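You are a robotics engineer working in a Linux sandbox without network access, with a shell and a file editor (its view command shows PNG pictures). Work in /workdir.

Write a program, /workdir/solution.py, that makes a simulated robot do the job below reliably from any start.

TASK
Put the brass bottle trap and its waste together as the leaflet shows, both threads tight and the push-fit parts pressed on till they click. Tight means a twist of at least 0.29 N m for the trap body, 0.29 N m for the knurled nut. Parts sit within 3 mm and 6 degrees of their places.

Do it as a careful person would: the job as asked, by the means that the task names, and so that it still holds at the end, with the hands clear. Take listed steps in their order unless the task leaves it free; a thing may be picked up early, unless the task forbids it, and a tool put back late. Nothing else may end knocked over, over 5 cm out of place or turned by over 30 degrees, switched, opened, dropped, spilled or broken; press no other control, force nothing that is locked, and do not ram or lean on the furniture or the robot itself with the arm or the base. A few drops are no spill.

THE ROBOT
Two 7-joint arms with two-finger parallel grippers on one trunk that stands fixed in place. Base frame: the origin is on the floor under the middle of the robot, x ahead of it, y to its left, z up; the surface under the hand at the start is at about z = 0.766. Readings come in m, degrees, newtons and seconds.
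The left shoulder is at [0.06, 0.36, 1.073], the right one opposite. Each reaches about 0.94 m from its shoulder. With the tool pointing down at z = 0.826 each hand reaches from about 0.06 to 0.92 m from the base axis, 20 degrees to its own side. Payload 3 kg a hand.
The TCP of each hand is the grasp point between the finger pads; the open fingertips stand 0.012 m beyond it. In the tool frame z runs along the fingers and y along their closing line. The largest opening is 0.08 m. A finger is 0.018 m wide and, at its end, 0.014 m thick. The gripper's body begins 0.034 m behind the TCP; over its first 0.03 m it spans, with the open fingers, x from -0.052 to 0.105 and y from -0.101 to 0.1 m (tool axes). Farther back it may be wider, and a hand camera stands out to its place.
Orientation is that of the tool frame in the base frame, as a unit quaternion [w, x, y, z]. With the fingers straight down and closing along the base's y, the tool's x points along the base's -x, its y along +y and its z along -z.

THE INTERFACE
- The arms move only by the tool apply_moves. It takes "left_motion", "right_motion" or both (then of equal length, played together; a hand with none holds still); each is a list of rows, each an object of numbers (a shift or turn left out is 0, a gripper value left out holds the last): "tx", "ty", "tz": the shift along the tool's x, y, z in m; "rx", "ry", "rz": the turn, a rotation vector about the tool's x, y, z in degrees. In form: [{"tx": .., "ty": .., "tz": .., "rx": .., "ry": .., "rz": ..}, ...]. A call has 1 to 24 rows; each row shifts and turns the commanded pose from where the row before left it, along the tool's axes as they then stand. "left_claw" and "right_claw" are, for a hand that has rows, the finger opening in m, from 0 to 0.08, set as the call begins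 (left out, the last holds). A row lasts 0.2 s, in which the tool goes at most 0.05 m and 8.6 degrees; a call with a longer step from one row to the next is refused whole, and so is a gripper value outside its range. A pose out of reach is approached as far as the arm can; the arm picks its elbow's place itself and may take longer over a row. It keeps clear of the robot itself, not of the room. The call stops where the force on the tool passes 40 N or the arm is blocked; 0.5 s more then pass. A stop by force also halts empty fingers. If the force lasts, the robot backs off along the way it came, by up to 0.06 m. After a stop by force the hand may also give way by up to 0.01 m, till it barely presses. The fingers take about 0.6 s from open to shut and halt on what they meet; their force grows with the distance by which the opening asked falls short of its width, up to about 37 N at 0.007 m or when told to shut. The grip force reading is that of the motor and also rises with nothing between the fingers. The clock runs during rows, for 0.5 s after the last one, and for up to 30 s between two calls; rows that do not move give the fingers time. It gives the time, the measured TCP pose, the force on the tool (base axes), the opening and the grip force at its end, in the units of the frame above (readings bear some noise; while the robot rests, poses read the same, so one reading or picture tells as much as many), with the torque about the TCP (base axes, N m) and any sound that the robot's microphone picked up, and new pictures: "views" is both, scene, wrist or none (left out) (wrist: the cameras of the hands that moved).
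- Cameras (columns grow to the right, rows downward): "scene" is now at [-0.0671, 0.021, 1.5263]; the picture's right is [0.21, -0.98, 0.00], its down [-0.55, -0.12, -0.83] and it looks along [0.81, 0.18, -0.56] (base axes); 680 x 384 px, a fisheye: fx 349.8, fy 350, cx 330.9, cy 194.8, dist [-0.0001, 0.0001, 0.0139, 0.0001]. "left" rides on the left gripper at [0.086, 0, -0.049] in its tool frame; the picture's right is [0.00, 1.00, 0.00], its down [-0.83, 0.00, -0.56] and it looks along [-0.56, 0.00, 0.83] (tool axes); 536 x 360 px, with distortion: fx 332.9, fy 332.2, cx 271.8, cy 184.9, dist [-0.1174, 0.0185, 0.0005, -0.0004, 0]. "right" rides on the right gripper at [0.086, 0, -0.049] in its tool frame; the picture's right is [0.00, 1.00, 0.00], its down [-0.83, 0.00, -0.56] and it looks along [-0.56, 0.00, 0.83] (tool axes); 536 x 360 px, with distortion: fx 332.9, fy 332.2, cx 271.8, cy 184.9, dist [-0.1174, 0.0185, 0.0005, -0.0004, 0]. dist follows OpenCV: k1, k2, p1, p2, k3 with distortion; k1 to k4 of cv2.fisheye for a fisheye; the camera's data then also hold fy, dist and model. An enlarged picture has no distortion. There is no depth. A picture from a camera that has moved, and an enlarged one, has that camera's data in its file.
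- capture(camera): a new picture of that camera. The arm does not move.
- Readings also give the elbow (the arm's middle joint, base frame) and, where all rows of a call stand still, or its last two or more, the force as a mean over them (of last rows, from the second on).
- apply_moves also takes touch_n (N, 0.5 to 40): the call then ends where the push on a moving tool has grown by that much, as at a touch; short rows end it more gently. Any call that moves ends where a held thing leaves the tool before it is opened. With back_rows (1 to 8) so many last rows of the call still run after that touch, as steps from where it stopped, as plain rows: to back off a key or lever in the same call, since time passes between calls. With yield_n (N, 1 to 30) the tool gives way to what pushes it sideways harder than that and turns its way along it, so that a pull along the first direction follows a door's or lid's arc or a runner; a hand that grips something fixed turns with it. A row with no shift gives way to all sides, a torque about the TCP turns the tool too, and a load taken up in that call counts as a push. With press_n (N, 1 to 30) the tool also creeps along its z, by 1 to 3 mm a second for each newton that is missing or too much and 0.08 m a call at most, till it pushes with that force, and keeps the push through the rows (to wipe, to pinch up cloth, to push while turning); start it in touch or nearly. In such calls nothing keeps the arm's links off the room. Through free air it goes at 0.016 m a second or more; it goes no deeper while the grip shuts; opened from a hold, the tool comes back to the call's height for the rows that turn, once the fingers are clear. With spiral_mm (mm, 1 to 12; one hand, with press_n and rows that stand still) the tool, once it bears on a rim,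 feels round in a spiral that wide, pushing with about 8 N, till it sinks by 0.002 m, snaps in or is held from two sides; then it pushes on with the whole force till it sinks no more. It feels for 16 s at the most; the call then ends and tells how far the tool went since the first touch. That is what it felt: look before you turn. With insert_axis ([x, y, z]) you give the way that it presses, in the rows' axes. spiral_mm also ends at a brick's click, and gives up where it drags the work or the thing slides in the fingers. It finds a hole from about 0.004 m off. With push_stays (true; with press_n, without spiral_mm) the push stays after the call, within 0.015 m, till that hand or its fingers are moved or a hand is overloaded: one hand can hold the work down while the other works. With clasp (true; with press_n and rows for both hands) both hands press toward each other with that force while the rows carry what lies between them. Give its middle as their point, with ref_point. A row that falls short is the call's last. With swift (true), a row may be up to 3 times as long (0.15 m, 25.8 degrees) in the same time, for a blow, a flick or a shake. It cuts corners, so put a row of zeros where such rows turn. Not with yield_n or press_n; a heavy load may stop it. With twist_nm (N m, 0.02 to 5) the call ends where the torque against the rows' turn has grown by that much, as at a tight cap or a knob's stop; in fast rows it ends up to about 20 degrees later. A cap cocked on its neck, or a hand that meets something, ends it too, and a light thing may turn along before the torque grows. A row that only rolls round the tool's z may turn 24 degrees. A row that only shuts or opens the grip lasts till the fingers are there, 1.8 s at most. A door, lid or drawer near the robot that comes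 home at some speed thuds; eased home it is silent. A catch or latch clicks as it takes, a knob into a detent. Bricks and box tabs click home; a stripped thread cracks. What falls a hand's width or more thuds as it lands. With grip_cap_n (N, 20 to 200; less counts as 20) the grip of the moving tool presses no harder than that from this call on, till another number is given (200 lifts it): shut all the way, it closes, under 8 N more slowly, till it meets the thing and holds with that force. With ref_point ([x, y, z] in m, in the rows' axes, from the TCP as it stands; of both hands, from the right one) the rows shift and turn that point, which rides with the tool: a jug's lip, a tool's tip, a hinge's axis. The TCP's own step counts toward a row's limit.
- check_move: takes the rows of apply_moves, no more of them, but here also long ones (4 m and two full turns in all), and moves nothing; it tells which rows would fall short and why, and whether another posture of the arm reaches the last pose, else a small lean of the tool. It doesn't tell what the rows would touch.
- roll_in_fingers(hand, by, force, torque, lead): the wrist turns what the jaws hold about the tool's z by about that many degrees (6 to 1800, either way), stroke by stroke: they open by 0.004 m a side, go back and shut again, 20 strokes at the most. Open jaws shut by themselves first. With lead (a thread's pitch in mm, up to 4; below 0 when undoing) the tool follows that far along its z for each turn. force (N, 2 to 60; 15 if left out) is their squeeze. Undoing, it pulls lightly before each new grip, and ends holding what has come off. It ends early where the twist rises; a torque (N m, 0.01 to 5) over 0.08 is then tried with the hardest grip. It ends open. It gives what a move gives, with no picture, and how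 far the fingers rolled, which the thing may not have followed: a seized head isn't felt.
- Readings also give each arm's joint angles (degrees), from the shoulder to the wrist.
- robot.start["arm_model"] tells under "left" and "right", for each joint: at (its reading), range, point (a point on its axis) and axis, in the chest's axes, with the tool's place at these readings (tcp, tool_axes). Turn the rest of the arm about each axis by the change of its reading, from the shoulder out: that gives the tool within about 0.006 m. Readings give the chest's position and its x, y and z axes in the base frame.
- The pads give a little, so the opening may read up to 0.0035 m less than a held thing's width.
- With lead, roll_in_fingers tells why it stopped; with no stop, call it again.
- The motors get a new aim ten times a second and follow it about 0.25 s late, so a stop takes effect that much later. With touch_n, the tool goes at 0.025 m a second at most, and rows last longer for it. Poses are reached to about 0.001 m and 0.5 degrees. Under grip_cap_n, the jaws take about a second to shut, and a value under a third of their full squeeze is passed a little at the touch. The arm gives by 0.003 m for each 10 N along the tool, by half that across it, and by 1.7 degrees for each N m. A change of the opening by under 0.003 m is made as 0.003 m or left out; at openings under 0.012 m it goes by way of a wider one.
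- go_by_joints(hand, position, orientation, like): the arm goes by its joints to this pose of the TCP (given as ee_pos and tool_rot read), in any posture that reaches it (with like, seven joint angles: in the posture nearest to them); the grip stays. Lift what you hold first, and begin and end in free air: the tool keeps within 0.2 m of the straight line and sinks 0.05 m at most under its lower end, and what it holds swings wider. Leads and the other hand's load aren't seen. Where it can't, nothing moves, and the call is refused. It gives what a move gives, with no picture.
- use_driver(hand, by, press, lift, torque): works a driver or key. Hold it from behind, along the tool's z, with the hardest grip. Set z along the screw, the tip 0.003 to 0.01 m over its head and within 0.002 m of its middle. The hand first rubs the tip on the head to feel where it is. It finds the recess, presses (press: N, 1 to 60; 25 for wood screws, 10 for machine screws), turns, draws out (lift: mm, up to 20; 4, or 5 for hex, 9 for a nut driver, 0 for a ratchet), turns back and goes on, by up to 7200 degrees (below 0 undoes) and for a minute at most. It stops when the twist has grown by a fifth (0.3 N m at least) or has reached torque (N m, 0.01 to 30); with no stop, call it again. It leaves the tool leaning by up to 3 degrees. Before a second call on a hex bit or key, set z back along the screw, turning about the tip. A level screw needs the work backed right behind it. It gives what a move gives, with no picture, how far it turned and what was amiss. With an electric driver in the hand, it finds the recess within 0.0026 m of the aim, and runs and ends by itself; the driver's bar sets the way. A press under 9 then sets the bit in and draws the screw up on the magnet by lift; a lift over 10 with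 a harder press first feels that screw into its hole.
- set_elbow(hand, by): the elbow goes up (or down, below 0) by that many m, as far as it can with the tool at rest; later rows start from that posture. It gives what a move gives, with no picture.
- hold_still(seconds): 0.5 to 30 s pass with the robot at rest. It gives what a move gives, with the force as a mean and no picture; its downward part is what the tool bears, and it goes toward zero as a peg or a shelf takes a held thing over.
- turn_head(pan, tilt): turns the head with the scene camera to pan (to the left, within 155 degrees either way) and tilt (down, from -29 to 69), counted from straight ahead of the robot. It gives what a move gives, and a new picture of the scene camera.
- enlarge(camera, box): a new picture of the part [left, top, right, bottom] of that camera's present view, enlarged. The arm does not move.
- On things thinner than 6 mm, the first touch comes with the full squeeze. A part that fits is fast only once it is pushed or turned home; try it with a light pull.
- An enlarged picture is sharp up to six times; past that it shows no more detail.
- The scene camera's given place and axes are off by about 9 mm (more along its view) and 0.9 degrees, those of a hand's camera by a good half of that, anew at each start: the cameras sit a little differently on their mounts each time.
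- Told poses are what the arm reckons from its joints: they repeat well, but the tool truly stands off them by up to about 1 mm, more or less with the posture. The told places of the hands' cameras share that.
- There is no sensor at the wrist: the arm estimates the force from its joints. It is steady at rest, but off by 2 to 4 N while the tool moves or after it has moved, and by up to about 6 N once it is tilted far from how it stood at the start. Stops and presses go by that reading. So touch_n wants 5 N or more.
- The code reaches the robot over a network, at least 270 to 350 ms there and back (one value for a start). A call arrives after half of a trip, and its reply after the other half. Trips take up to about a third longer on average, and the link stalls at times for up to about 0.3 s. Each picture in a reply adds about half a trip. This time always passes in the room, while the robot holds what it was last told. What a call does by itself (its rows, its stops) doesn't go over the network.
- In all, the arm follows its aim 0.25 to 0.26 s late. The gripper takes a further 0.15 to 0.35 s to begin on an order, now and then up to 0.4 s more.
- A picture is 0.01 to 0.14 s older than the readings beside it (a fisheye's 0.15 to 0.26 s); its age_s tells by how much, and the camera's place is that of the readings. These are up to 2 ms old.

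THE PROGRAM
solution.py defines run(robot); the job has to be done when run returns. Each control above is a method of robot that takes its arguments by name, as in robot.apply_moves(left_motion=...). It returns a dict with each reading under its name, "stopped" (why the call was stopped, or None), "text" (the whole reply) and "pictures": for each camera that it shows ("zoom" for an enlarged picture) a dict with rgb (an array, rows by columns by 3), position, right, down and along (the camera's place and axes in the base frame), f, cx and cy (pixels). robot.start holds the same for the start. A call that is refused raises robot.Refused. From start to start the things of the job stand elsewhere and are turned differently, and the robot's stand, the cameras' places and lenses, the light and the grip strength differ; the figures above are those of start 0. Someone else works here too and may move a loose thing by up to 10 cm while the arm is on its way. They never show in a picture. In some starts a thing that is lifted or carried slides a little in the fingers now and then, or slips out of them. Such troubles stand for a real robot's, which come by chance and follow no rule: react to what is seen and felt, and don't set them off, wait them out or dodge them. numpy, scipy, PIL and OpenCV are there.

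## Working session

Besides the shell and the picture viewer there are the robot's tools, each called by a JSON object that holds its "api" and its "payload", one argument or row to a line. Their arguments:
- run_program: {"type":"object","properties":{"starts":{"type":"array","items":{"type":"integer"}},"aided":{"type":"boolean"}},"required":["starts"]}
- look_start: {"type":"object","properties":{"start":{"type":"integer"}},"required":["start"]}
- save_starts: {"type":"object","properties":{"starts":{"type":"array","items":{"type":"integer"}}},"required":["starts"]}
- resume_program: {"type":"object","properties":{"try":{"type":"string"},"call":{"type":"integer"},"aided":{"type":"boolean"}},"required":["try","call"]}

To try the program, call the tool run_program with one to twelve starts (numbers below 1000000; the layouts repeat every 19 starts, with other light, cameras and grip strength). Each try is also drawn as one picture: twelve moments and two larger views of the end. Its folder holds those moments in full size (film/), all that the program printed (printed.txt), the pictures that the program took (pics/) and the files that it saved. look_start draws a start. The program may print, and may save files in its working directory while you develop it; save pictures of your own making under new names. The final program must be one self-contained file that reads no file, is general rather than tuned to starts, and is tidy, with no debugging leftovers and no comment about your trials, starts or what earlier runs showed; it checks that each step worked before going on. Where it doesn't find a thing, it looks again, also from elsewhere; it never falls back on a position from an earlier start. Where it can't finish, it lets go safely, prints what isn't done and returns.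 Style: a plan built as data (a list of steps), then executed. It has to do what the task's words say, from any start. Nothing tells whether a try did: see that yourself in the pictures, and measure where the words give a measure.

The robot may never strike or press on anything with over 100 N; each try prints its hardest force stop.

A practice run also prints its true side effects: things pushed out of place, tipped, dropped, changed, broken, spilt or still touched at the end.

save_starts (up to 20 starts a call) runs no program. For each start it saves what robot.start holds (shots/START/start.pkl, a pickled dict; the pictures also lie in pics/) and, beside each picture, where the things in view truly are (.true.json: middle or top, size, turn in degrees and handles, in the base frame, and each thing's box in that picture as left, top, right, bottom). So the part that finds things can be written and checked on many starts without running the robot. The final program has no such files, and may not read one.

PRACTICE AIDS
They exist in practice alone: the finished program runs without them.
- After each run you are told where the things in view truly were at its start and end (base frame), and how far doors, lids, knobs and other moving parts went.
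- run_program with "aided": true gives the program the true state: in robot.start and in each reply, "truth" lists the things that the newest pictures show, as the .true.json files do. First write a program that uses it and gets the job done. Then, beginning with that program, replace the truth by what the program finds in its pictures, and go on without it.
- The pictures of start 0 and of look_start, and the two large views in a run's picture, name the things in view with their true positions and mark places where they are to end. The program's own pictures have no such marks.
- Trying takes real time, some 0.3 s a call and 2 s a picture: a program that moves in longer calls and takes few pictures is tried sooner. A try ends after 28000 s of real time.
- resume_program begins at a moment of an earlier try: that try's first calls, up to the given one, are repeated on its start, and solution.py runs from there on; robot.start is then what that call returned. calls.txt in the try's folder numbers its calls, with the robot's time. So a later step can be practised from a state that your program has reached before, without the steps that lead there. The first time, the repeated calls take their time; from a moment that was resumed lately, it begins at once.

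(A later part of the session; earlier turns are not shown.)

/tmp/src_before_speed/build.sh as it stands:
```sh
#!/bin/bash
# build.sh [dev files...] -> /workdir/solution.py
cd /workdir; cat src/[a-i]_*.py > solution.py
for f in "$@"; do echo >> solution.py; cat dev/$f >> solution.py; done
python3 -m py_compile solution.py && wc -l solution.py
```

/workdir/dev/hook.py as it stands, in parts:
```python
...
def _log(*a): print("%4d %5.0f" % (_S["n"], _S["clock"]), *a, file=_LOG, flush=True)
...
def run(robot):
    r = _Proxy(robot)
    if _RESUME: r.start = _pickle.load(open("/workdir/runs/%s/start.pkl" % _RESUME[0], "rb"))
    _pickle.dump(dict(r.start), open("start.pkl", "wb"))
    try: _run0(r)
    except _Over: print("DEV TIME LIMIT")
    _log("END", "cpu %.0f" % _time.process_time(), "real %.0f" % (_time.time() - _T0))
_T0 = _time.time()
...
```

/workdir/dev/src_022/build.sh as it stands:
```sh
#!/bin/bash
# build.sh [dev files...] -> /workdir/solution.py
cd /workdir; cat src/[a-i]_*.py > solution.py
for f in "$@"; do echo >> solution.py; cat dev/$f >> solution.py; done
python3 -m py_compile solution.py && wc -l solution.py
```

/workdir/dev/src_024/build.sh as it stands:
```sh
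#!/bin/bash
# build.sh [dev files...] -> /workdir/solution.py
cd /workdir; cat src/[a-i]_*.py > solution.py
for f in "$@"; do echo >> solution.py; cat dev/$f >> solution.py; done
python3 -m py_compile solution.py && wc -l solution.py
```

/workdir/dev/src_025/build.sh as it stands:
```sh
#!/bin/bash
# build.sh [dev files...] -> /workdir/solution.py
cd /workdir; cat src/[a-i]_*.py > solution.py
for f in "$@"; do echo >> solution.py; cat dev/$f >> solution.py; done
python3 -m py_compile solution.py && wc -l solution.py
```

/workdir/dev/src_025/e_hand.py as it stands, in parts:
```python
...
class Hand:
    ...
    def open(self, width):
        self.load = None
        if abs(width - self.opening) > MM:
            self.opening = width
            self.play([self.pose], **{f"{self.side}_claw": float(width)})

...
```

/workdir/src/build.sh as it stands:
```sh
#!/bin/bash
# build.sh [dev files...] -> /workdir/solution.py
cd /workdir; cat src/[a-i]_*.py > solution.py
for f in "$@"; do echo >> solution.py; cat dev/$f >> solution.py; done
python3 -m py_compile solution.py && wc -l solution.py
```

```bash
cd /workdir; for s in 200 201 202 203 204 205; do echo "== $s"; dev/sm.sh 025_start$s; done
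```

```text
== 200

[0 t0 c1] bottle: 
[4 t7 c7] bottle's place: 
[26 t59 c15] parts: 
[32 t64 c66] black seal: E.77 E.75 L.60(0.3) LU.70(1.1,2d) L.59(0.1) I.70(l0.0,h67.2) 
[51 t126 c76] trap body: E.58 E.56 L.59(0.4) LU.57(1.0,1d) L.56(0.1) I.61(l0.0,h77.0) 
[69 t167 c88] trap body: L.64(0.6) T0.25@1085 T0.39@1091 T0.47@1096 L.60(0.3) I.67(l0.0,h71.0) 
[111 t261 c93] inlet tube: E.76 E.75 L.61(1.4) LU.59(3.6,3d) SPIRAL L.65(0.5) LU.64(0.8,2d) L.61(0.5) I.75(l0.0,h93.0) 
[141 t334 c104] blue washer: E.82 E.78 L.66(1.3) LU.64(3.1,0d) L.50(0.4) I.69(l25.1,h196.4) L.49(1.1) PRESS False L.50(0.6) I.80(l17.3,h196.3) L.54(0.9) PRESS False L.64(0.2) I.79(l0.0,h139.3) 
[183 t429 c143] knurled nut: E.68 E.71 L.73(2.1) LU.66(0.6,0d) L.63(0.3) I.68(l0.0,h134.0) 
[202 t479 c159] knurled nut: L.60(1.2) T0.32@1085 T0.54@1090 T0.32@1094 T0.28@1100 T0.61@1106 L.58(0.6) I.72(l0.0,h128.0) 
[287 t662 c173] waste body: E.62 E.57 L.63(1.8) LU.61(0.4,1d) (snap) L.53(0.7) I.56(l0.0,h187.0) 
[308 t713 c186] white seal: E.84 E.78 L.59(0.4) LU.56(0.3,0d) L.65(0.4) I.75(l0.0,h231.2) 
[328 t749 c199] flange on: E.68 E.68 L.62(0.4) LU.65(0.7,1d) L.58(0.1) I.71(l0.0,h225.6) L.58(0.3) (snap) PRESS True L.60(0.4) I.68(l0.0,h225.7) 
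[356 t818 c222] hair catcher: E.73 E.67 L.66(1.1) LU.50(0.7,3d) L.67(0.4) I.72(l0.0,h225.0) 
[377 t872 c240] dome on: E.75 E.73 L.65(1.9) LU.72(0.9,2d) (snap) L.60(0.6) I.78(l0.0,h251.0) 
[397 t916 c253] hands clear: <<398 The trap is put together.>> 398   924 END cpu 253 real 2180
== 201

[0 t0 c1] bottle: 
[4 t6 c7] bottle's place: 
[26 t61 c16] parts: 
[32 t66 c68] black seal: E.79 E.76 L.62(0.1) LU.72(1.9,0d) L.62(0.3) I.69(l0.0,h67.9) 
[51 t130 c79] trap body: E.68 E.64 E.63 E.68 E.65 L.61(0.5) LU.61(1.0,1d) L.58(0.3) I.61(l0.0,h77.0) 
[76 t196 c107] trap body: L.62(1.2) T0.60@1085 T0.33@1089 L.59(0.4) I.69(l0.0,h71.0) 
[114 t285 c112] inlet tube: E.80 E.77 E.76 L.63(0.5) LU.74(1.3,1d) L.65(0.2) I.76(l0.0,h93.0) 
[136 t339 c127] blue washer: E.83 E.78 L.70(1.0) LU.69(1.8,1d) L.64(0.4) I.78(l0.0,h137.7) 
[155 t380 c142] knurled nut: E.67 E.69 L.72(2.5) LU.64(0.6,1d) L.56(0.6) I.64(l0.0,h134.0) 
[174 t426 c157] knurled nut: L.64(2.3) T0.20@1085 T0.49@1092 T0.75@1097 L.61(1.4) I.76(l0.0,h128.0) 
[255 t616 c172] waste body: E.61 E.54 L.63(2.4) LU.61(0.9,1d) L.46(0.2) I.55(l0.0,h187.0) L.49(0.8) (snap) PRESS True L.50(0.6) I.62(l0.0,h187.3) 
[284 t686 c191] white seal: E.83 E.77 L.57(0.2) LU.52(0.9,2d) L.59(0.2) I.69(l0.0,h232.9) 
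[304 t725 c204] flange on: E.67 E.68 L.60(0.6) LU.59(0.8,1d) (snap) L.56(0.9) I.70(l0.0,h225.7) 
[324 t774 c217] hair catcher: E.63 E.59 L.60(0.6) LU.69(0.5,2d) L.61(0.1) I.62(l0.0,h225.0) 
[344 t820 c230] dome on: E.77 E.73 L.61(0.9) LU.55(0.6,2d) (snap) L.58(1.3) I.74(l0.0,h251.0) 
[364 t866 c242] hands clear: <<365 The trap is put together.>> 365   873 END cpu 243 real 2032
== 202

[0 t0 c1] bottle: 
[4 t7 c9] bottle's place: 
[26 t66 c19] parts: 
[32 t71 c90] black seal: E.75 E.75 L.60(0.3) LU.69(1.0,2d) L.60(0.5) I.69(l0.0,h67.6) 
[51 t135 c100] trap body: E.60 E.55 L.61(0.6) LU.59(0.7,0d) L.58(0.2) I.61(l0.0,h77.0) 
[69 t178 c111] trap body: L.56(0.5) T0.28@1085 T0.51@1091 T0.63@1095 L.55(1.1) I.63(l0.0,h71.0) 
[111 t270 c117] inlet tube: E.77 E.75 L.61(0.2) LU.73(0.5,0d) L.59(0.6) I.74(l0.0,h93.0) 
[131 t312 c126] blue washer: E.81 E.79 L.64(0.4) LU.68(0.9,0d) L.63(0.5) I.75(l0.0,h137.8) 
[150 t353 c142] knurled nut: E.69 E.71 L.66(1.9) LU.66(0.5,1d) L.59(0.2) I.64(l0.0,h134.1) 
[169 t400 c156] knurled nut: L.62(1.6) T0.42@1085 T0.52@1089 L.62(0.9) I.74(l0.0,h128.0) 
[243 t579 c175] waste body: E.61 E.56 L.54(1.9) LU.61(1.2,1d) L.49(1.0) I.53(l0.0,h187.0) L.56(1.2) (snap) PRESS True L.56(0.5) I.61(l0.0,h187.0) 
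[272 t660 c201] white seal: E.83 E.77 L.55(0.3) LU.56(1.5,1d) L.61(0.7) I.65(l0.0,h232.5) 
[291 t696 c214] flange on: E.64 E.66 L.62(0.4) LU.65(0.2,1d) L.61(1.2) I.70(l0.0,h225.9) L.60(1.2) (snap) PRESS True L.63(0.7) I.70(l0.0,h225.0) 
[318 t762 c236] hair catcher: E.66 E.70 L.70(0.5) LU.64(1.6,2d) L.70(0.4) I.75(l0.0,h225.0) 
[336 t810 c255] dome on: E.74 E.70 L.62(1.6) LU.61(0.1,0d) (snap) L.57(0.8) I.65(l0.0,h251.0) 
[355 t858 c271] hands clear: <<356 The trap is put together.>> 356   865 END cpu 271 real 2092
== 203

[0 t0 c1] bottle: 
[4 t6 c7] bottle's place: 
[26 t59 c15] parts: 
[32 t64 c65] black seal: E.80 E.74 L.62(0.4) L.62(0.2) LU.70(2.2,4d) L.62(0.4) I.68(l0.0,h67.4) 
[53 t130 c77] trap body: E.66 E.64 L.65(0.9) LU.64(1.1,1d) L.62(0.3) I.65(l0.0,h77.0) 
[71 t174 c91] trap body: L.61(0.4) T0.18@1085 T0.54@1092 T0.54@1097 L.60(1.0) I.67(l0.0,h71.0) 
[113 t267 c96] inlet tube: E.76 E.77 L.66(1.2) LU.63(2.8,2d) L.59(0.2) I.71(l0.0,h93.0) 
[133 t311 c105] blue washer: E.81 E.78 L.70(0.9) LU.69(2.4,1d) L.66(0.2) I.76(l0.0,h138.1) 
[152 t352 c121] knurled nut: E.70 E.71 (thud) <<163 it slipped out of the fingers>> L.61(1.3) I.47!None L.56(1.2) I.36!None E.68 E.70 L.71(0.2) LU.66(1.1,1d) L.62(0.4) I.67(l0.0,h134.0) 
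[193 t476 c178] knurled nut: L.61(1.3) T0.16@1085 T0.16@1093 T0.27@1101 T0.51@1107 T0.76@1112 L.58(1.4) I.79(l0.0,h128.0) 
[270 t654 c188] waste body: E.63 E.58 L.64(2.3) LU.63(2.7,1d) L.56(0.6) I.58(l0.0,h187.0) L.56(0.5) (snap) PRESS True L.56(0.5) I.65(l0.0,h187.0) 
[299 t723 c205] white seal: E.85 E.81 L.60(0.7) LU.60(0.4,0d) L.66(0.2) I.72(l0.0,h231.1) 
[319 t762 c220] flange on: E.70 E.69 L.63(0.3) LU.65(0.6,1d) L.57(0.3) I.70(l0.0,h226.2) L.57(0.3) (snap) PRESS True L.63(0.7) I.74(l0.0,h225.0) 
[347 t829 c241] hair catcher: E.65 E.62 L.63(0.5) LU.66(0.8,1d) L.63(0.1) I.60(l0.0,h225.0) 
[366 t874 c254] dome on: E.78 E.75 L.61(0.7) LU.76(0.5,1d) (snap) L.62(0.5) I.81(l0.0,h251.0) 
[385 t914 c265] hands clear: <<386 The trap is put together.>> 386   922 END cpu 266 real 2162
== 204

[0 t0 c1] bottle: 
[4 t7 c7] bottle's place: 
[26 t60 c15] parts: 
[32 t65 c66] black seal: E.78 E.76 L.63(0.7) LU.70(1.9,2d) L.62(0.4) I.71(l0.0,h67.9) 
[51 t126 c76] trap body: E.59 E.62 E.61 L.63(1.4) LU.63(1.2,1d) L.59(0.6) I.60(l0.0,h77.0) 
[71 t175 c93] trap body: L.60(1.1) T0.42@1085 T0.27@1089 T0.10@1095 T0.70@1105 L.61(1.2) I.68(l0.0,h71.0) 
[117 t272 c99] inlet tube: E.79 E.78 L.62(0.8) LU.58(1.4,1d) SPIRAL L.58(0.1) I.72(l0.0,h93.0) 
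[139 t322 c108] blue washer: E.81 E.80 L.68(0.5) LU.68(1.7,1d) L.65(0.4) I.79(l0.0,h138.1) 
[158 t362 c122] knurled nut: E.73 E.74 <<168 it slipped out of the fingers>> E.72 E.75 L.67(2.3) LU.65(0.9,1d) L.61(0.5) I.60(l0.0,h134.0) 
[188 t429 c143] knurled nut: L.60(0.0) T-0.06@1085 T0.16@1096 T0.82@1104 T0.83@1108 L.57(0.5) I.70(l0.0,h128.9) 
[271 t610 c159] waste body: E.63 E.59 L.60(0.6) LU.62(0.3,2d) (snap) L.54(0.5) I.55(l0.0,h187.0) 
[292 t660 c171] white seal: E.85 E.83 L.56(0.6) LU.49(1.3,1d) L.61(0.1) I.77(l0.0,h231.4) 
[312 t697 c184] flange on: E.67 E.69 L.59(0.3) LU.62(0.2,1d) (snap) L.57(0.1) I.71(l0.0,h225.8) 
[333 t744 c197] hair catcher: E.62 E.60 L.59(0.2) LU.68(0.3,1d) L.62(0.2) I.62(l0.0,h225.0) 
[353 t788 c209] dome on: E.76 E.74 L.59(0.5) LU.65(0.7,1d) (snap) L.56(1.1) I.67(l0.0,h251.0) 
[372 t830 c221] hands clear: <<373 The trap is put together.>> 373   837 END cpu 222 real 2001
== 205

[0 t0 c1] bottle: 
[4 t8 c8] bottle's place: 
[26 t66 c17] parts: 
[32 t71 c75] black seal: E.78 E.74 L.62(0.1) LU.71(1.3,2d) L.60(0.2) I.70(l0.0,h67.6) 
[51 t135 c86] trap body: E.64 E.58 L.65(0.4) LU.58(0.2,1d) L.58(1.4) I.64(l0.0,h77.0) 
[69 t177 c97] trap body: L.61(1.6) T0.45@1085 T0.51@1089 L.61(0.8) I.67(l0.0,h71.0) 
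[107 t266 c103] inlet tube: E.79 E.76 L.66(1.3) LU.72(1.4,2d) L.63(0.2) I.75(l0.0,h93.0) 
[127 t310 c112] blue washer: E.81 E.79 L.71(0.9) LU.67(0.2,1d) L.68(0.2) I.78(l0.0,h137.9) 
[146 t351 c130] knurled nut: E.69 E.69 L.69(1.7) LU.68(0.5,1d) L.58(0.5) I.66(l0.0,h134.0) 
[165 t398 c145] knurled nut: L.63(1.1) T0.30@1085 T0.53@1090 T0.83@1095 L.59(0.7) I.70(l0.0,h128.0) 
[243 t576 c160] waste body: E.60 E.55 L.56(0.5) LU.56(1.0,1d) (snap) L.49(1.1) I.53(l0.0,h187.0) 
[264 t632 c177] white seal: E.85 E.80 L.54(0.2) LU.52(0.6,1d) L.58(0.9) I.70(l0.0,h231.2) 
[284 t671 c192] flange on: E.65 E.68 L.61(0.6) LU.65(1.5,1d) L.52(1.3) I.64(l0.0,h226.5) L.55(0.8) (snap) PRESS True L.57(0.7) I.67(l0.0,h225.3) 
[312 t742 c212] hair catcher: E.62 E.59 L.58(0.5) LU.64(1.1,1d) L.60(0.3) I.60(l0.0,h225.0) 
[331 t787 c225] dome on: E.73 E.71 L.61(0.7) LU.59(0.4,0d) (snap) L.57(0.3) I.68(l0.0,h251.0) 
[350 t830 c236] hands clear: <<351 The trap is put together.>> 351   837 END cpu 237 real 2036
```

View /workdir/runs/025_start203/film.png

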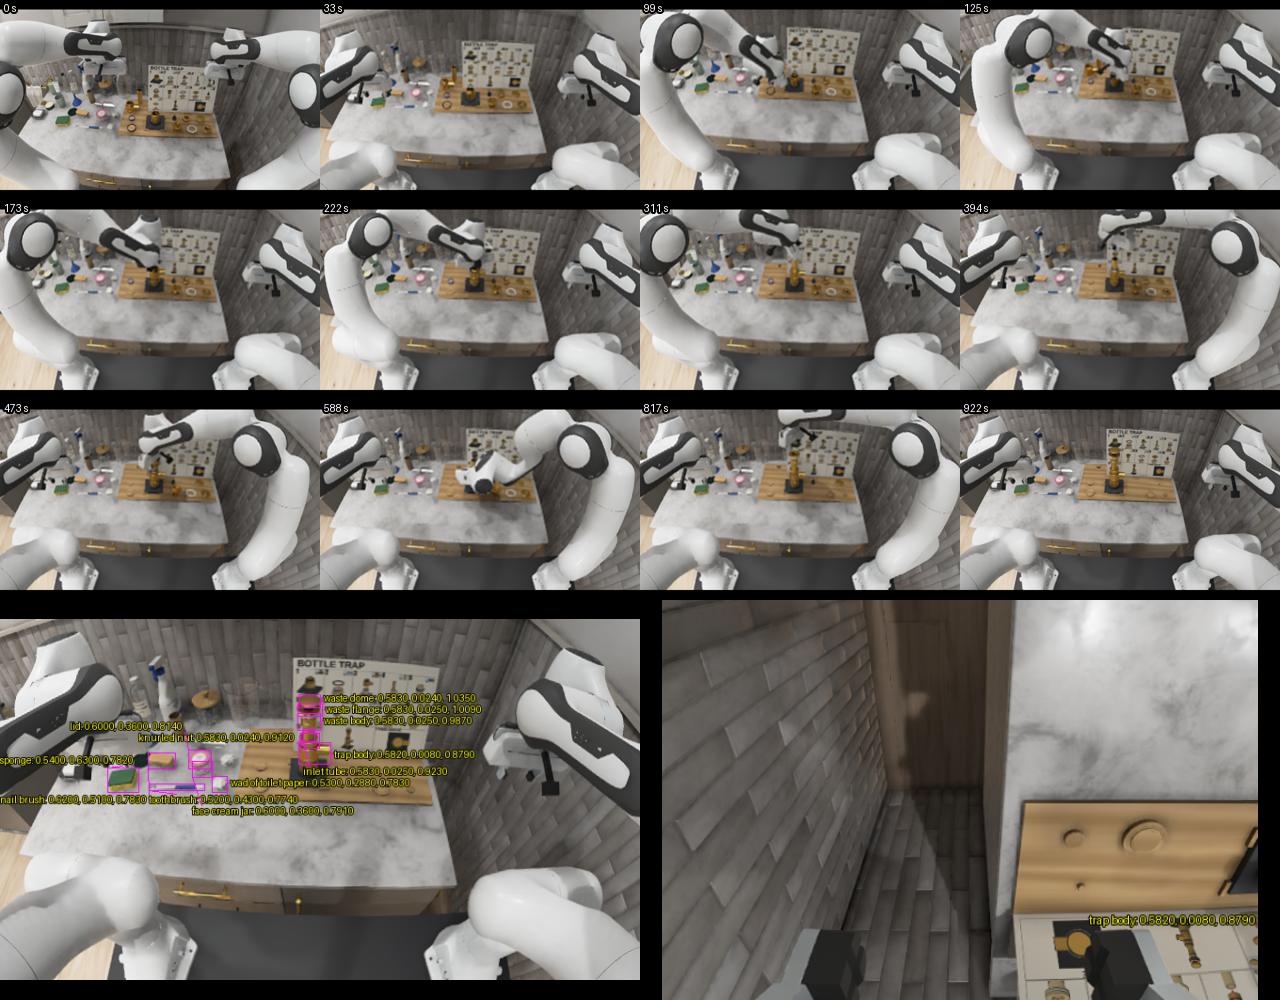

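```bash
cd /workdir; awk '$1>=100 && $1<=116' runs/025_start204/log.txt | cut -c1-230
```

```text
 100   247     apply l 1 {'grip_cap_n': 200, '_claw': 0.0} [633.   75.2 912. ] y30.6 l0.3 F [-1.1, 5.4, 0.0] M [-0.35, -0.01, 0.04] w40.6 q [ 32  26  -6 107   4  47  55]  
 101   249     apply l 6  [633.   75.1 911.9] y20.5 l0.2 F [-1.1, 2.4, -0.5] M [-0.42, -0.18, 0.36] w40.6 q [ 30  26  -4 107   3  47  45]  
 102   250     apply l 1 {'_claw': 0.0508} [633.   74.8 912. ] y19.3 l0.2 F [-0.5, 2.6, -1.1] M [-0.45, -0.05, -0.05] w50.5 q [ 30  26  -4 107   3  47  44]  
 103   252     apply l 3  [633.   74.8 912. ] y19.3 l0.2 F [-0.5, 2.7, -1.0] M [-0.46, -0.05, -0.06] w50.5 q [ 30  26  -4 107   3  47  44]  
 103   252 TWIST 0.42 turned 1085.1 
 104   254     apply l 1 {'grip_cap_n': 200, '_claw': 0.0} [632.9  74.9 912.3] y19.3 l0.1 F [-0.5, 2.9, -0.9] M [-0.43, 0.0, -0.1] w40.6 q [ 30  26  -4 107   3  47  44]  
 105   255     apply l 3  [632.9  74.9 912.3] y15.7 l0.2 F [0.0, 1.9, -1.5] M [-0.28, 0.1, 0.21] w40.9 q [ 30  26  -3 106   2  47  41]  
 106   256     apply l 1 {'_claw': 0.0508} [632.9  74.9 912.3] y14.7 l0.2 F [1.1, 2.4, -2.1] M [-0.27, 0.12, -0.05] w50.8 q [ 30  26  -3 106   2  47  40]  
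 107   258     apply l 3  [632.9  74.8 912.3] y14.7 l0.2 F [1.2, 2.4, -2.1] M [-0.26, 0.13, -0.06] w50.8 q [ 30  26  -3 106   2  47  40]  
 107   258 TWIST 0.27 turned 1089.6 
 108   260     apply l 1 {'grip_cap_n': 200, '_claw': 0.0} [632.9  74.9 912.3] y14.7 l0.2 F [1.1, 2.5, -2.2] M [-0.24, 0.12, -0.06] w40.9 q [ 30  26  -3 106   2  47  40]  
 109   261     apply l 4  [633.   74.9 912.2] y9.2 l0.3 F [1.4, 2.0, -0.3] M [-0.27, 0.1, 0.08] w40.6 q [ 29  26  -2 106   2  48  35]  
 110   263     apply l 1 {'_claw': 0.0508} [633.   74.9 912.2] y8.7 l0.3 F [1.1, 1.4, -0.6] M [-0.26, 0.09, -0.02] w50.8 q [ 28  26  -2 106   1  48  34]  
 111   264     apply l 3  [633.   74.9 912.2] y8.7 l0.3 F [1.1, 1.4, -0.7] M [-0.26, 0.1, -0.02] w50.8 q [ 28  26  -2 106   2  48  34]  
 111   264 TWIST 0.10 turned 1095.8 
 112   266     apply l 1 {'grip_cap_n': 200, '_claw': 0.0} [633.   74.9 912.2] y8.7 l0.3 F [1.1, 1.6, -0.5] M [-0.21, 0.14, -0.01] w40.6 q [ 28  26  -2 106   1  48  34]  
 113   268     apply l 5  [633.1  74.8 912.2] y0.8 l0.0 F [0.7, 1.9, -0.6] M [-0.43, 0.05, 0.6] w40.3 q [ 27  26  -1 106   0  47  27]  
 114   269     apply l 1 {'_claw': 0.0508} [633.   74.7 912.2] y-0.5 l0.2 F [0.3, 1.8, -1.2] M [-0.36, 0.06, -0.1] w51.2 q [ 27  26  -1 106   0  47  26]  
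 115   270     apply l 3  [633.   74.7 912.2] y-0.5 l0.2 F [0.3, 1.8, -1.2] M [-0.36, 0.06, -0.1] w51.2 q [ 27  26  -1 106   0  47  26]  
 115   270 TWIST 0.70 turned 1105.0 
 116   272     apply l 3  [632.4  75.2 962.4] y-0.5 l0.2 F [0.3, 1.5, -3.2] M [-0.25, 0.08, -0.13] w51.2 q [ 27  22  -1 105   0  53  26]  
```

```bash
cd /workdir; awk '$1>=262 && $1<=286' runs/025_start200/log.txt | cut -c1-230; cat dev/t_tw.py
```

```text
 262   624     apply r 1 {'grip_cap_n': 30, '_claw': 0.0} [580.3  74.4 916.7] y-169.6 l62.0 F [0.7, -1.1, 3.2] M [-0.27, -0.13, 0.08] w49.7 q [  21   28   24  116 -124   41  -44]  
 263   626     apply r 5  [580.4  76.7 916.4] y156.4 l61.8 F [-0.8, -2.6, 3.1] M [-0.21, -0.23, 0.08] w49.7 q [ 29  36  27 104 -91  71 -48]  
 264   627     apply r 1 {'_claw': 0.0594} [580.5  76.6 915.4] y156.3 l61.8 F [-0.4, -0.9, -0.3] M [-0.11, -0.21, 0.08] w59.8 q [ 29  36  27 104 -91  71 -48]  
 265   629     apply r 1 {'grip_cap_n': 30, '_claw': 0.0} [580.6  76.6 915.6] y156.3 l61.8 F [0.3, -0.4, -0.2] M [-0.12, -0.08, 0.12] w49.7 q [ 29  36  27 104 -91  71 -48]  
 266   631     apply r 6  [580.7  77.1 915.3] y145.6 l61.9 F [-2.2, -2.2, -0.8] M [-0.22, -0.32, 0.4] w49.7 q [ 32  41  26  97 -84  80 -47]  
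 267   632     apply r 1 {'_claw': 0.0594} [580.8  77.3 915.3] y145.1 l61.9 F [-0.4, -0.5, -1.3] M [-0.23, -0.17, 0.09] w59.8 q [ 32  41  26  96 -83  81 -47]  
 268   633     apply r 3  [580.8  77.2 915.3] y145.1 l61.9 F [-0.6, -0.2, -1.3] M [-0.24, -0.18, 0.08] w59.8 q [ 32  41  26  96 -83  81 -47]  
 268   633 TWIST 0.32 turned 1085.1 
 269   635     apply r 1 {'grip_cap_n': 30, '_claw': 0.0} [580.8  77.2 915.3] y145.1 l61.9 F [-0.5, -0.5, -1.7] M [-0.23, -0.21, 0.13] w49.7 q [ 32  41  26  96 -83  81 -47]  
 270   636     apply r 3  [580.9  77.4 915.3] y140.9 l61.9 F [-2.6, -2.7, 1.1] M [0.06, -0.16, 0.53] w49.7 q [ 33  43  26  93 -81  84 -47]  
 271   638     apply r 1 {'_claw': 0.0594} [581.   77.5 915.2] y140.2 l62.2 F [-0.7, -0.7, -0.4] M [-0.07, -0.19, -0.01] w59.8 q [ 34  43  26  92 -80  85 -47]  
 272   639     apply r 3  [581.   77.5 915.3] y140.2 l62.2 F [-0.7, -0.6, -0.2] M [-0.07, -0.19, -0.01] w59.8 q [ 34  43  26  92 -80  85 -47]  
 272   639 TWIST 0.54 turned 1090.4 
 273   642     apply r 1 {'grip_cap_n': 30, '_claw': 0.0} [580.9  77.4 915.2] y140.2 l61.9 F [-1.7, 0.0, -2.0] M [-0.1, -0.45, 0.17] w49.7 q [ 34  43  26  92 -80  85 -47]  
 274   643     apply r 3  [581.4  77.6 915.6] y135.9 l61.8 F [-0.2, -0.5, -0.7] M [-0.18, 0.02, 0.27] w49.7 q [ 35  45  26  88 -78  88 -47]  
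 275   645     apply r 1 {'_claw': 0.0594} [581.6  77.6 915.9] y135.4 l61.8 F [-0.4, -0.7, 0.3] M [-0.02, -0.01, -0.03] w59.5 q [ 35  45  26  88 -78  89 -47]  
 276   647     apply r 3  [581.5  77.7 915.9] y135.4 l61.8 F [-0.2, -0.5, 0.0] M [-0.04, -0.02, -0.05] w59.5 q [ 35  45  26  88 -78  89 -47]  
 276   647 TWIST 0.32 turned 1094.9 
 277   648     apply r 1 {'grip_cap_n': 30, '_claw': 0.0} [581.4  77.6 915.9] y135.3 l61.8 F [-1.0, -1.4, 0.3] M [-0.02, -0.15, 0.2] w49.4 q [ 35  45  26  88 -78  89 -47]  
 278   650     apply r 3  [581.6  77.8 915.9] y130.7 l61.7 F [-1.1, -0.1, -0.7] M [-0.04, -0.22, 0.28] w49.1 q [ 36  48  26  83 -75  93 -46]  
 279   651     apply r 1 {'_claw': 0.0594} [581.6  77.9 915.7] y130.1 l62.1 F [-0.6, 0.0, -0.1] M [0.15, -0.22, 0.01] w59.0 q [ 36  48  25  82 -75  94 -46]  
 280   652     apply r 3  [581.6  77.9 915.8] y130.1 l62.1 F [-0.6, 0.2, -0.3] M [0.12, -0.23, 0.0] w59.0 q [ 36  48  25  82 -75  94 -46]  
 280   652 TWIST 0.28 turned 1100.1 
 281   654     apply r 1 {'grip_cap_n': 30, '_claw': 0.0} [581.6  77.9 915.8] y130.1 l62.1 F [0.4, 0.3, -0.7] M [0.05, -0.2, -0.1] w48.9 q [ 36  48  25  82 -75  94 -46]  
 282   656     apply r 4  [582.1  77.7 915.7] y125.4 l61.9 F [0.1, -1.3, -0.3] M [-0.03, -0.3, 0.59] w48.9 q [ 38  51  25  78 -72  97 -46]  
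 283   657     apply r 1 {'_claw': 0.0594} [581.9  78.2 915.7] y124.2 l61.9 F [-0.4, -0.5, 0.5] M [-0.03, -0.28, -0.02] w59.0 q [ 38  51  25  76 -72  98 -46]  
 284   659     apply r 3  [581.9  78.1 915.7] y124.2 l61.9 F [-0.5, -0.5, 0.4] M [-0.03, -0.29, -0.02] w59.0 q [ 38  51  25  76 -72  98 -46]  
 284   659 TWIST 0.61 turned 1106.1 
 285   661     apply r 8  [580.2  73.7 916.4] y-169.5 l62.0 F [-0.8, -0.7, -0.3] M [-0.07, -0.23, 0.11] w59.0 q [  21   28   24  116 -123   41  -44]  
 286   662     apply r 3  [537.5  66.1 939.1] y-169.5 l61.9 F [0.4, 0.9, -0.1] M [-0.19, -0.05, -0.07] w59.0 q [  22   20   25  124 -120   41  -43]  
import re,sys,numpy as np
for run in sys.argv[1:]:
    L=open(f'/workdir/runs/{run}/log.txt').read()
    for a,b in(('===== 5 ','===== 6 '),('===== 9 ','===== 10 ')):
        if a not in L: continue
        ls=L[L.index(a):L.index(b) if b in L else None].split('\n');out=[]
        M=lambda l:float(re.search(r'M \[[^,]*,[^,]*, ([^\]]*)\]',l)[1]);Y=lambda l:float(re.search(r' y(-?[\d.]+)',l)[1])
        for i,l in enumerate(ls):
            if 'grip_cap' in l and i+4<len(ls) and 'claw' in ls[i+2]:
                t='TWIST' in ls[i+4]
                out.append(('*%.2f(%.1f|%s)'%(M(ls[i+1])-M(ls[i+2]),(Y(ls[i+1])-Y(ls[i+2])+180)%360-180,re.search(r'yaw (\S+)',ls[i+4])[1] if 'yaw' in ls[i+4] else '')) if t else '%.2f'%(M(ls[i+1])-M(ls[i+2])))
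        print(run,a[6:],' '.join(out))
```

```bash
cd /workdir; for r in 024_start1 024_start4 024_start11 024_start20 022_start120 022_start121 022_start122 021_start2 021_start3 021_start9 021_start12; do echo "== $r"; grep -E "INSPECT (trap body|knurled)|TWIST" runs/$r/log.txt | sed -E 's/.*(INSPECT [a-z]+|TWIST [-0-9.]+ turned [0-9]+).*TRUE.*yaw (\S+).*/\1 yaw \2/' | tr '\n' ';' | sed 's/INSPECT //g; s/TWIST //g; s/turned /@/g'; echo; done
```

```text
== 024_start1
trap yaw -81.0;0.26 @1085 yaw -86.0;0.23 @1091 yaw -86.0;0.12 @1098 yaw -86.0;0.23 @1107 yaw -89.0;0.19 @1114 yaw -89.0;0.13 @1121 yaw -89.0;0.47 @1130 yaw -90.0;0.33 @1135 yaw -90.0;trap yaw -90.0;knurled yaw -39.0;0.14 @1085 yaw -44.0;0.41 @1093 yaw -47.0;0.47 @1098 yaw -48.0;knurled yaw -48.0;
== 024_start4
trap yaw -81.0;0.30 @1085 yaw -85.0;0.62 @1090 yaw -89.0;0.54 @1095 yaw -90.0;trap yaw -90.0;knurled yaw -50.0;0.42 @1085 yaw -56.0;0.46 @1089 yaw -60.0;knurled yaw -60.0;
== 024_start11
trap yaw -81.0;0.62 @1085 yaw -88.0;0.43 @1089 yaw -91.0;trap yaw -91.0;knurled yaw -49.0;0.18 @1085 yaw -52.0;0.57 @1092 yaw -59.0;0.87 @1097 yaw -62.0;knurled yaw -62.0;
== 024_start20
trap yaw -82.0;0.37 @1085 yaw -86.0;0.32 @1089 yaw -88.0;0.26 @1094 yaw -88.0;0.10 @1101 yaw -88.0;0.36 @1110 yaw -90.0;0.47 @1115 yaw -90.0;trap yaw -90.0;knurled yaw -42.0;0.40 @1085 yaw -50.0;0.47 @1089 yaw -52.0;knurled yaw -52.0;
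== 022_start120
trap yaw -82.0;0.22 @1085 yaw -84.0;0.58 @1092 yaw -90.0;0.74 @1096 yaw -91.0;trap yaw -91.0;knurled yaw -41.0;0.39 @1085 yaw -45.0;0.51 @1089 yaw -50.0;knurled yaw -50.0;
== 022_start121
trap yaw -80.0;0.39 @1085 yaw -87.0;0.50 @1089 yaw -87.0;trap yaw -87.0;0.31 @1100 yaw -88.0;0.20 @1106 yaw -88.0;0.73 @1113 yaw -90.0;0.29 @1118 yaw -90.0;0.22 @1123 yaw -90.0;0.13 @1131 yaw -90.0;0.41 @1139 yaw -90.0;trap yaw -90.0;knurled yaw -50.0;0.23 @1085 yaw -55.0;0.59 @1092 yaw -59.0;0.62 @1096 yaw -61.0;knurled yaw -61.0;
== 022_start122
trap yaw -81.0;0.43 @1085 yaw -87.0;0.35 @1089 yaw -88.0;0.12 @1094 yaw -88.0;0.42 @1103 yaw -88.0;trap yaw -88.0;knurled yaw -50.0;0.29 @1085 yaw -55.0;0.21 @1090 yaw -56.0;0.52 @1098 yaw -60.0;0.62 @1102 yaw -63.0;knurled yaw -63.0;
== 021_start2
trap yaw -81.0;0.46 @1085 yaw -88.0;0.28 @1089 yaw -88.0;0.21 @1095 yaw -88.0;0.47 @1102 yaw -88.0;trap yaw -88.0;knurled yaw -40.0;0.32 @1085 yaw -44.0;0.41 @1090 yaw -49.0;0.65 @1094 yaw -53.0;knurled yaw -53.0;
== 021_start3
trap yaw -82.0;0.24 @1085 yaw -86.0;0.45 @1091 yaw -87.0;0.83 @1096 yaw -90.0;trap yaw -90.0;knurled yaw -50.0;0.34 @1085 yaw -54.0;0.43 @1090 yaw -57.0;knurled yaw -57.0;
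== 021_start9
trap yaw -82.0;0.38 @1085 yaw -89.0;0.40 @1089 yaw -89.0;trap yaw -89.0;knurled yaw -50.0;0.12 @1085 yaw -51.0;0.03 @1094 yaw -58.0;0.75 @1104 yaw -65.0;0.63 @1109 yaw -67.0;knurled yaw -67.0;
== 021_start12
trap yaw -81.0;0.11 @1085 yaw -84.0;0.52 @1094 yaw -90.0;0.55 @1098 yaw -90.0;trap yaw -90.0;knurled yaw -50.0;0.51 @1085 yaw -57.0;0.45 @1089 yaw -60.0;knurled yaw -60.0;
```

```bash
cd /workdir; python3 - <<'E'
s=open('dev/hook.py').read()
s=s.replace('''_log("END", "cpu %.0f" % _time.process_time(), "real %.0f" % (_time.time() - _T0))''','''import resource; _log("END", "cpu %.0f" % _time.process_time(), "real %.0f" % (_time.time() - _T0), "rss %d" % (resource.getrusage(0).ru_maxrss / 1024))''')
open('dev/hook.py','w').write(s)
E
src/build.sh hook.py; free -m; df -h /workdir | tail -1; (for i in $(seq 1 100); do sleep 30; free -m | awk '/Mem/{print $3,$7}'; done > /tmp/mem.txt 2>&1 &)
```

```text
1962 solution.py
               total        used        free      shared  buff/cache   available
Mem:            3984         372        3475          13         368        3612
Swap:              0           0           0
/dev/vda        252G  4.9G   77G   7% /
```

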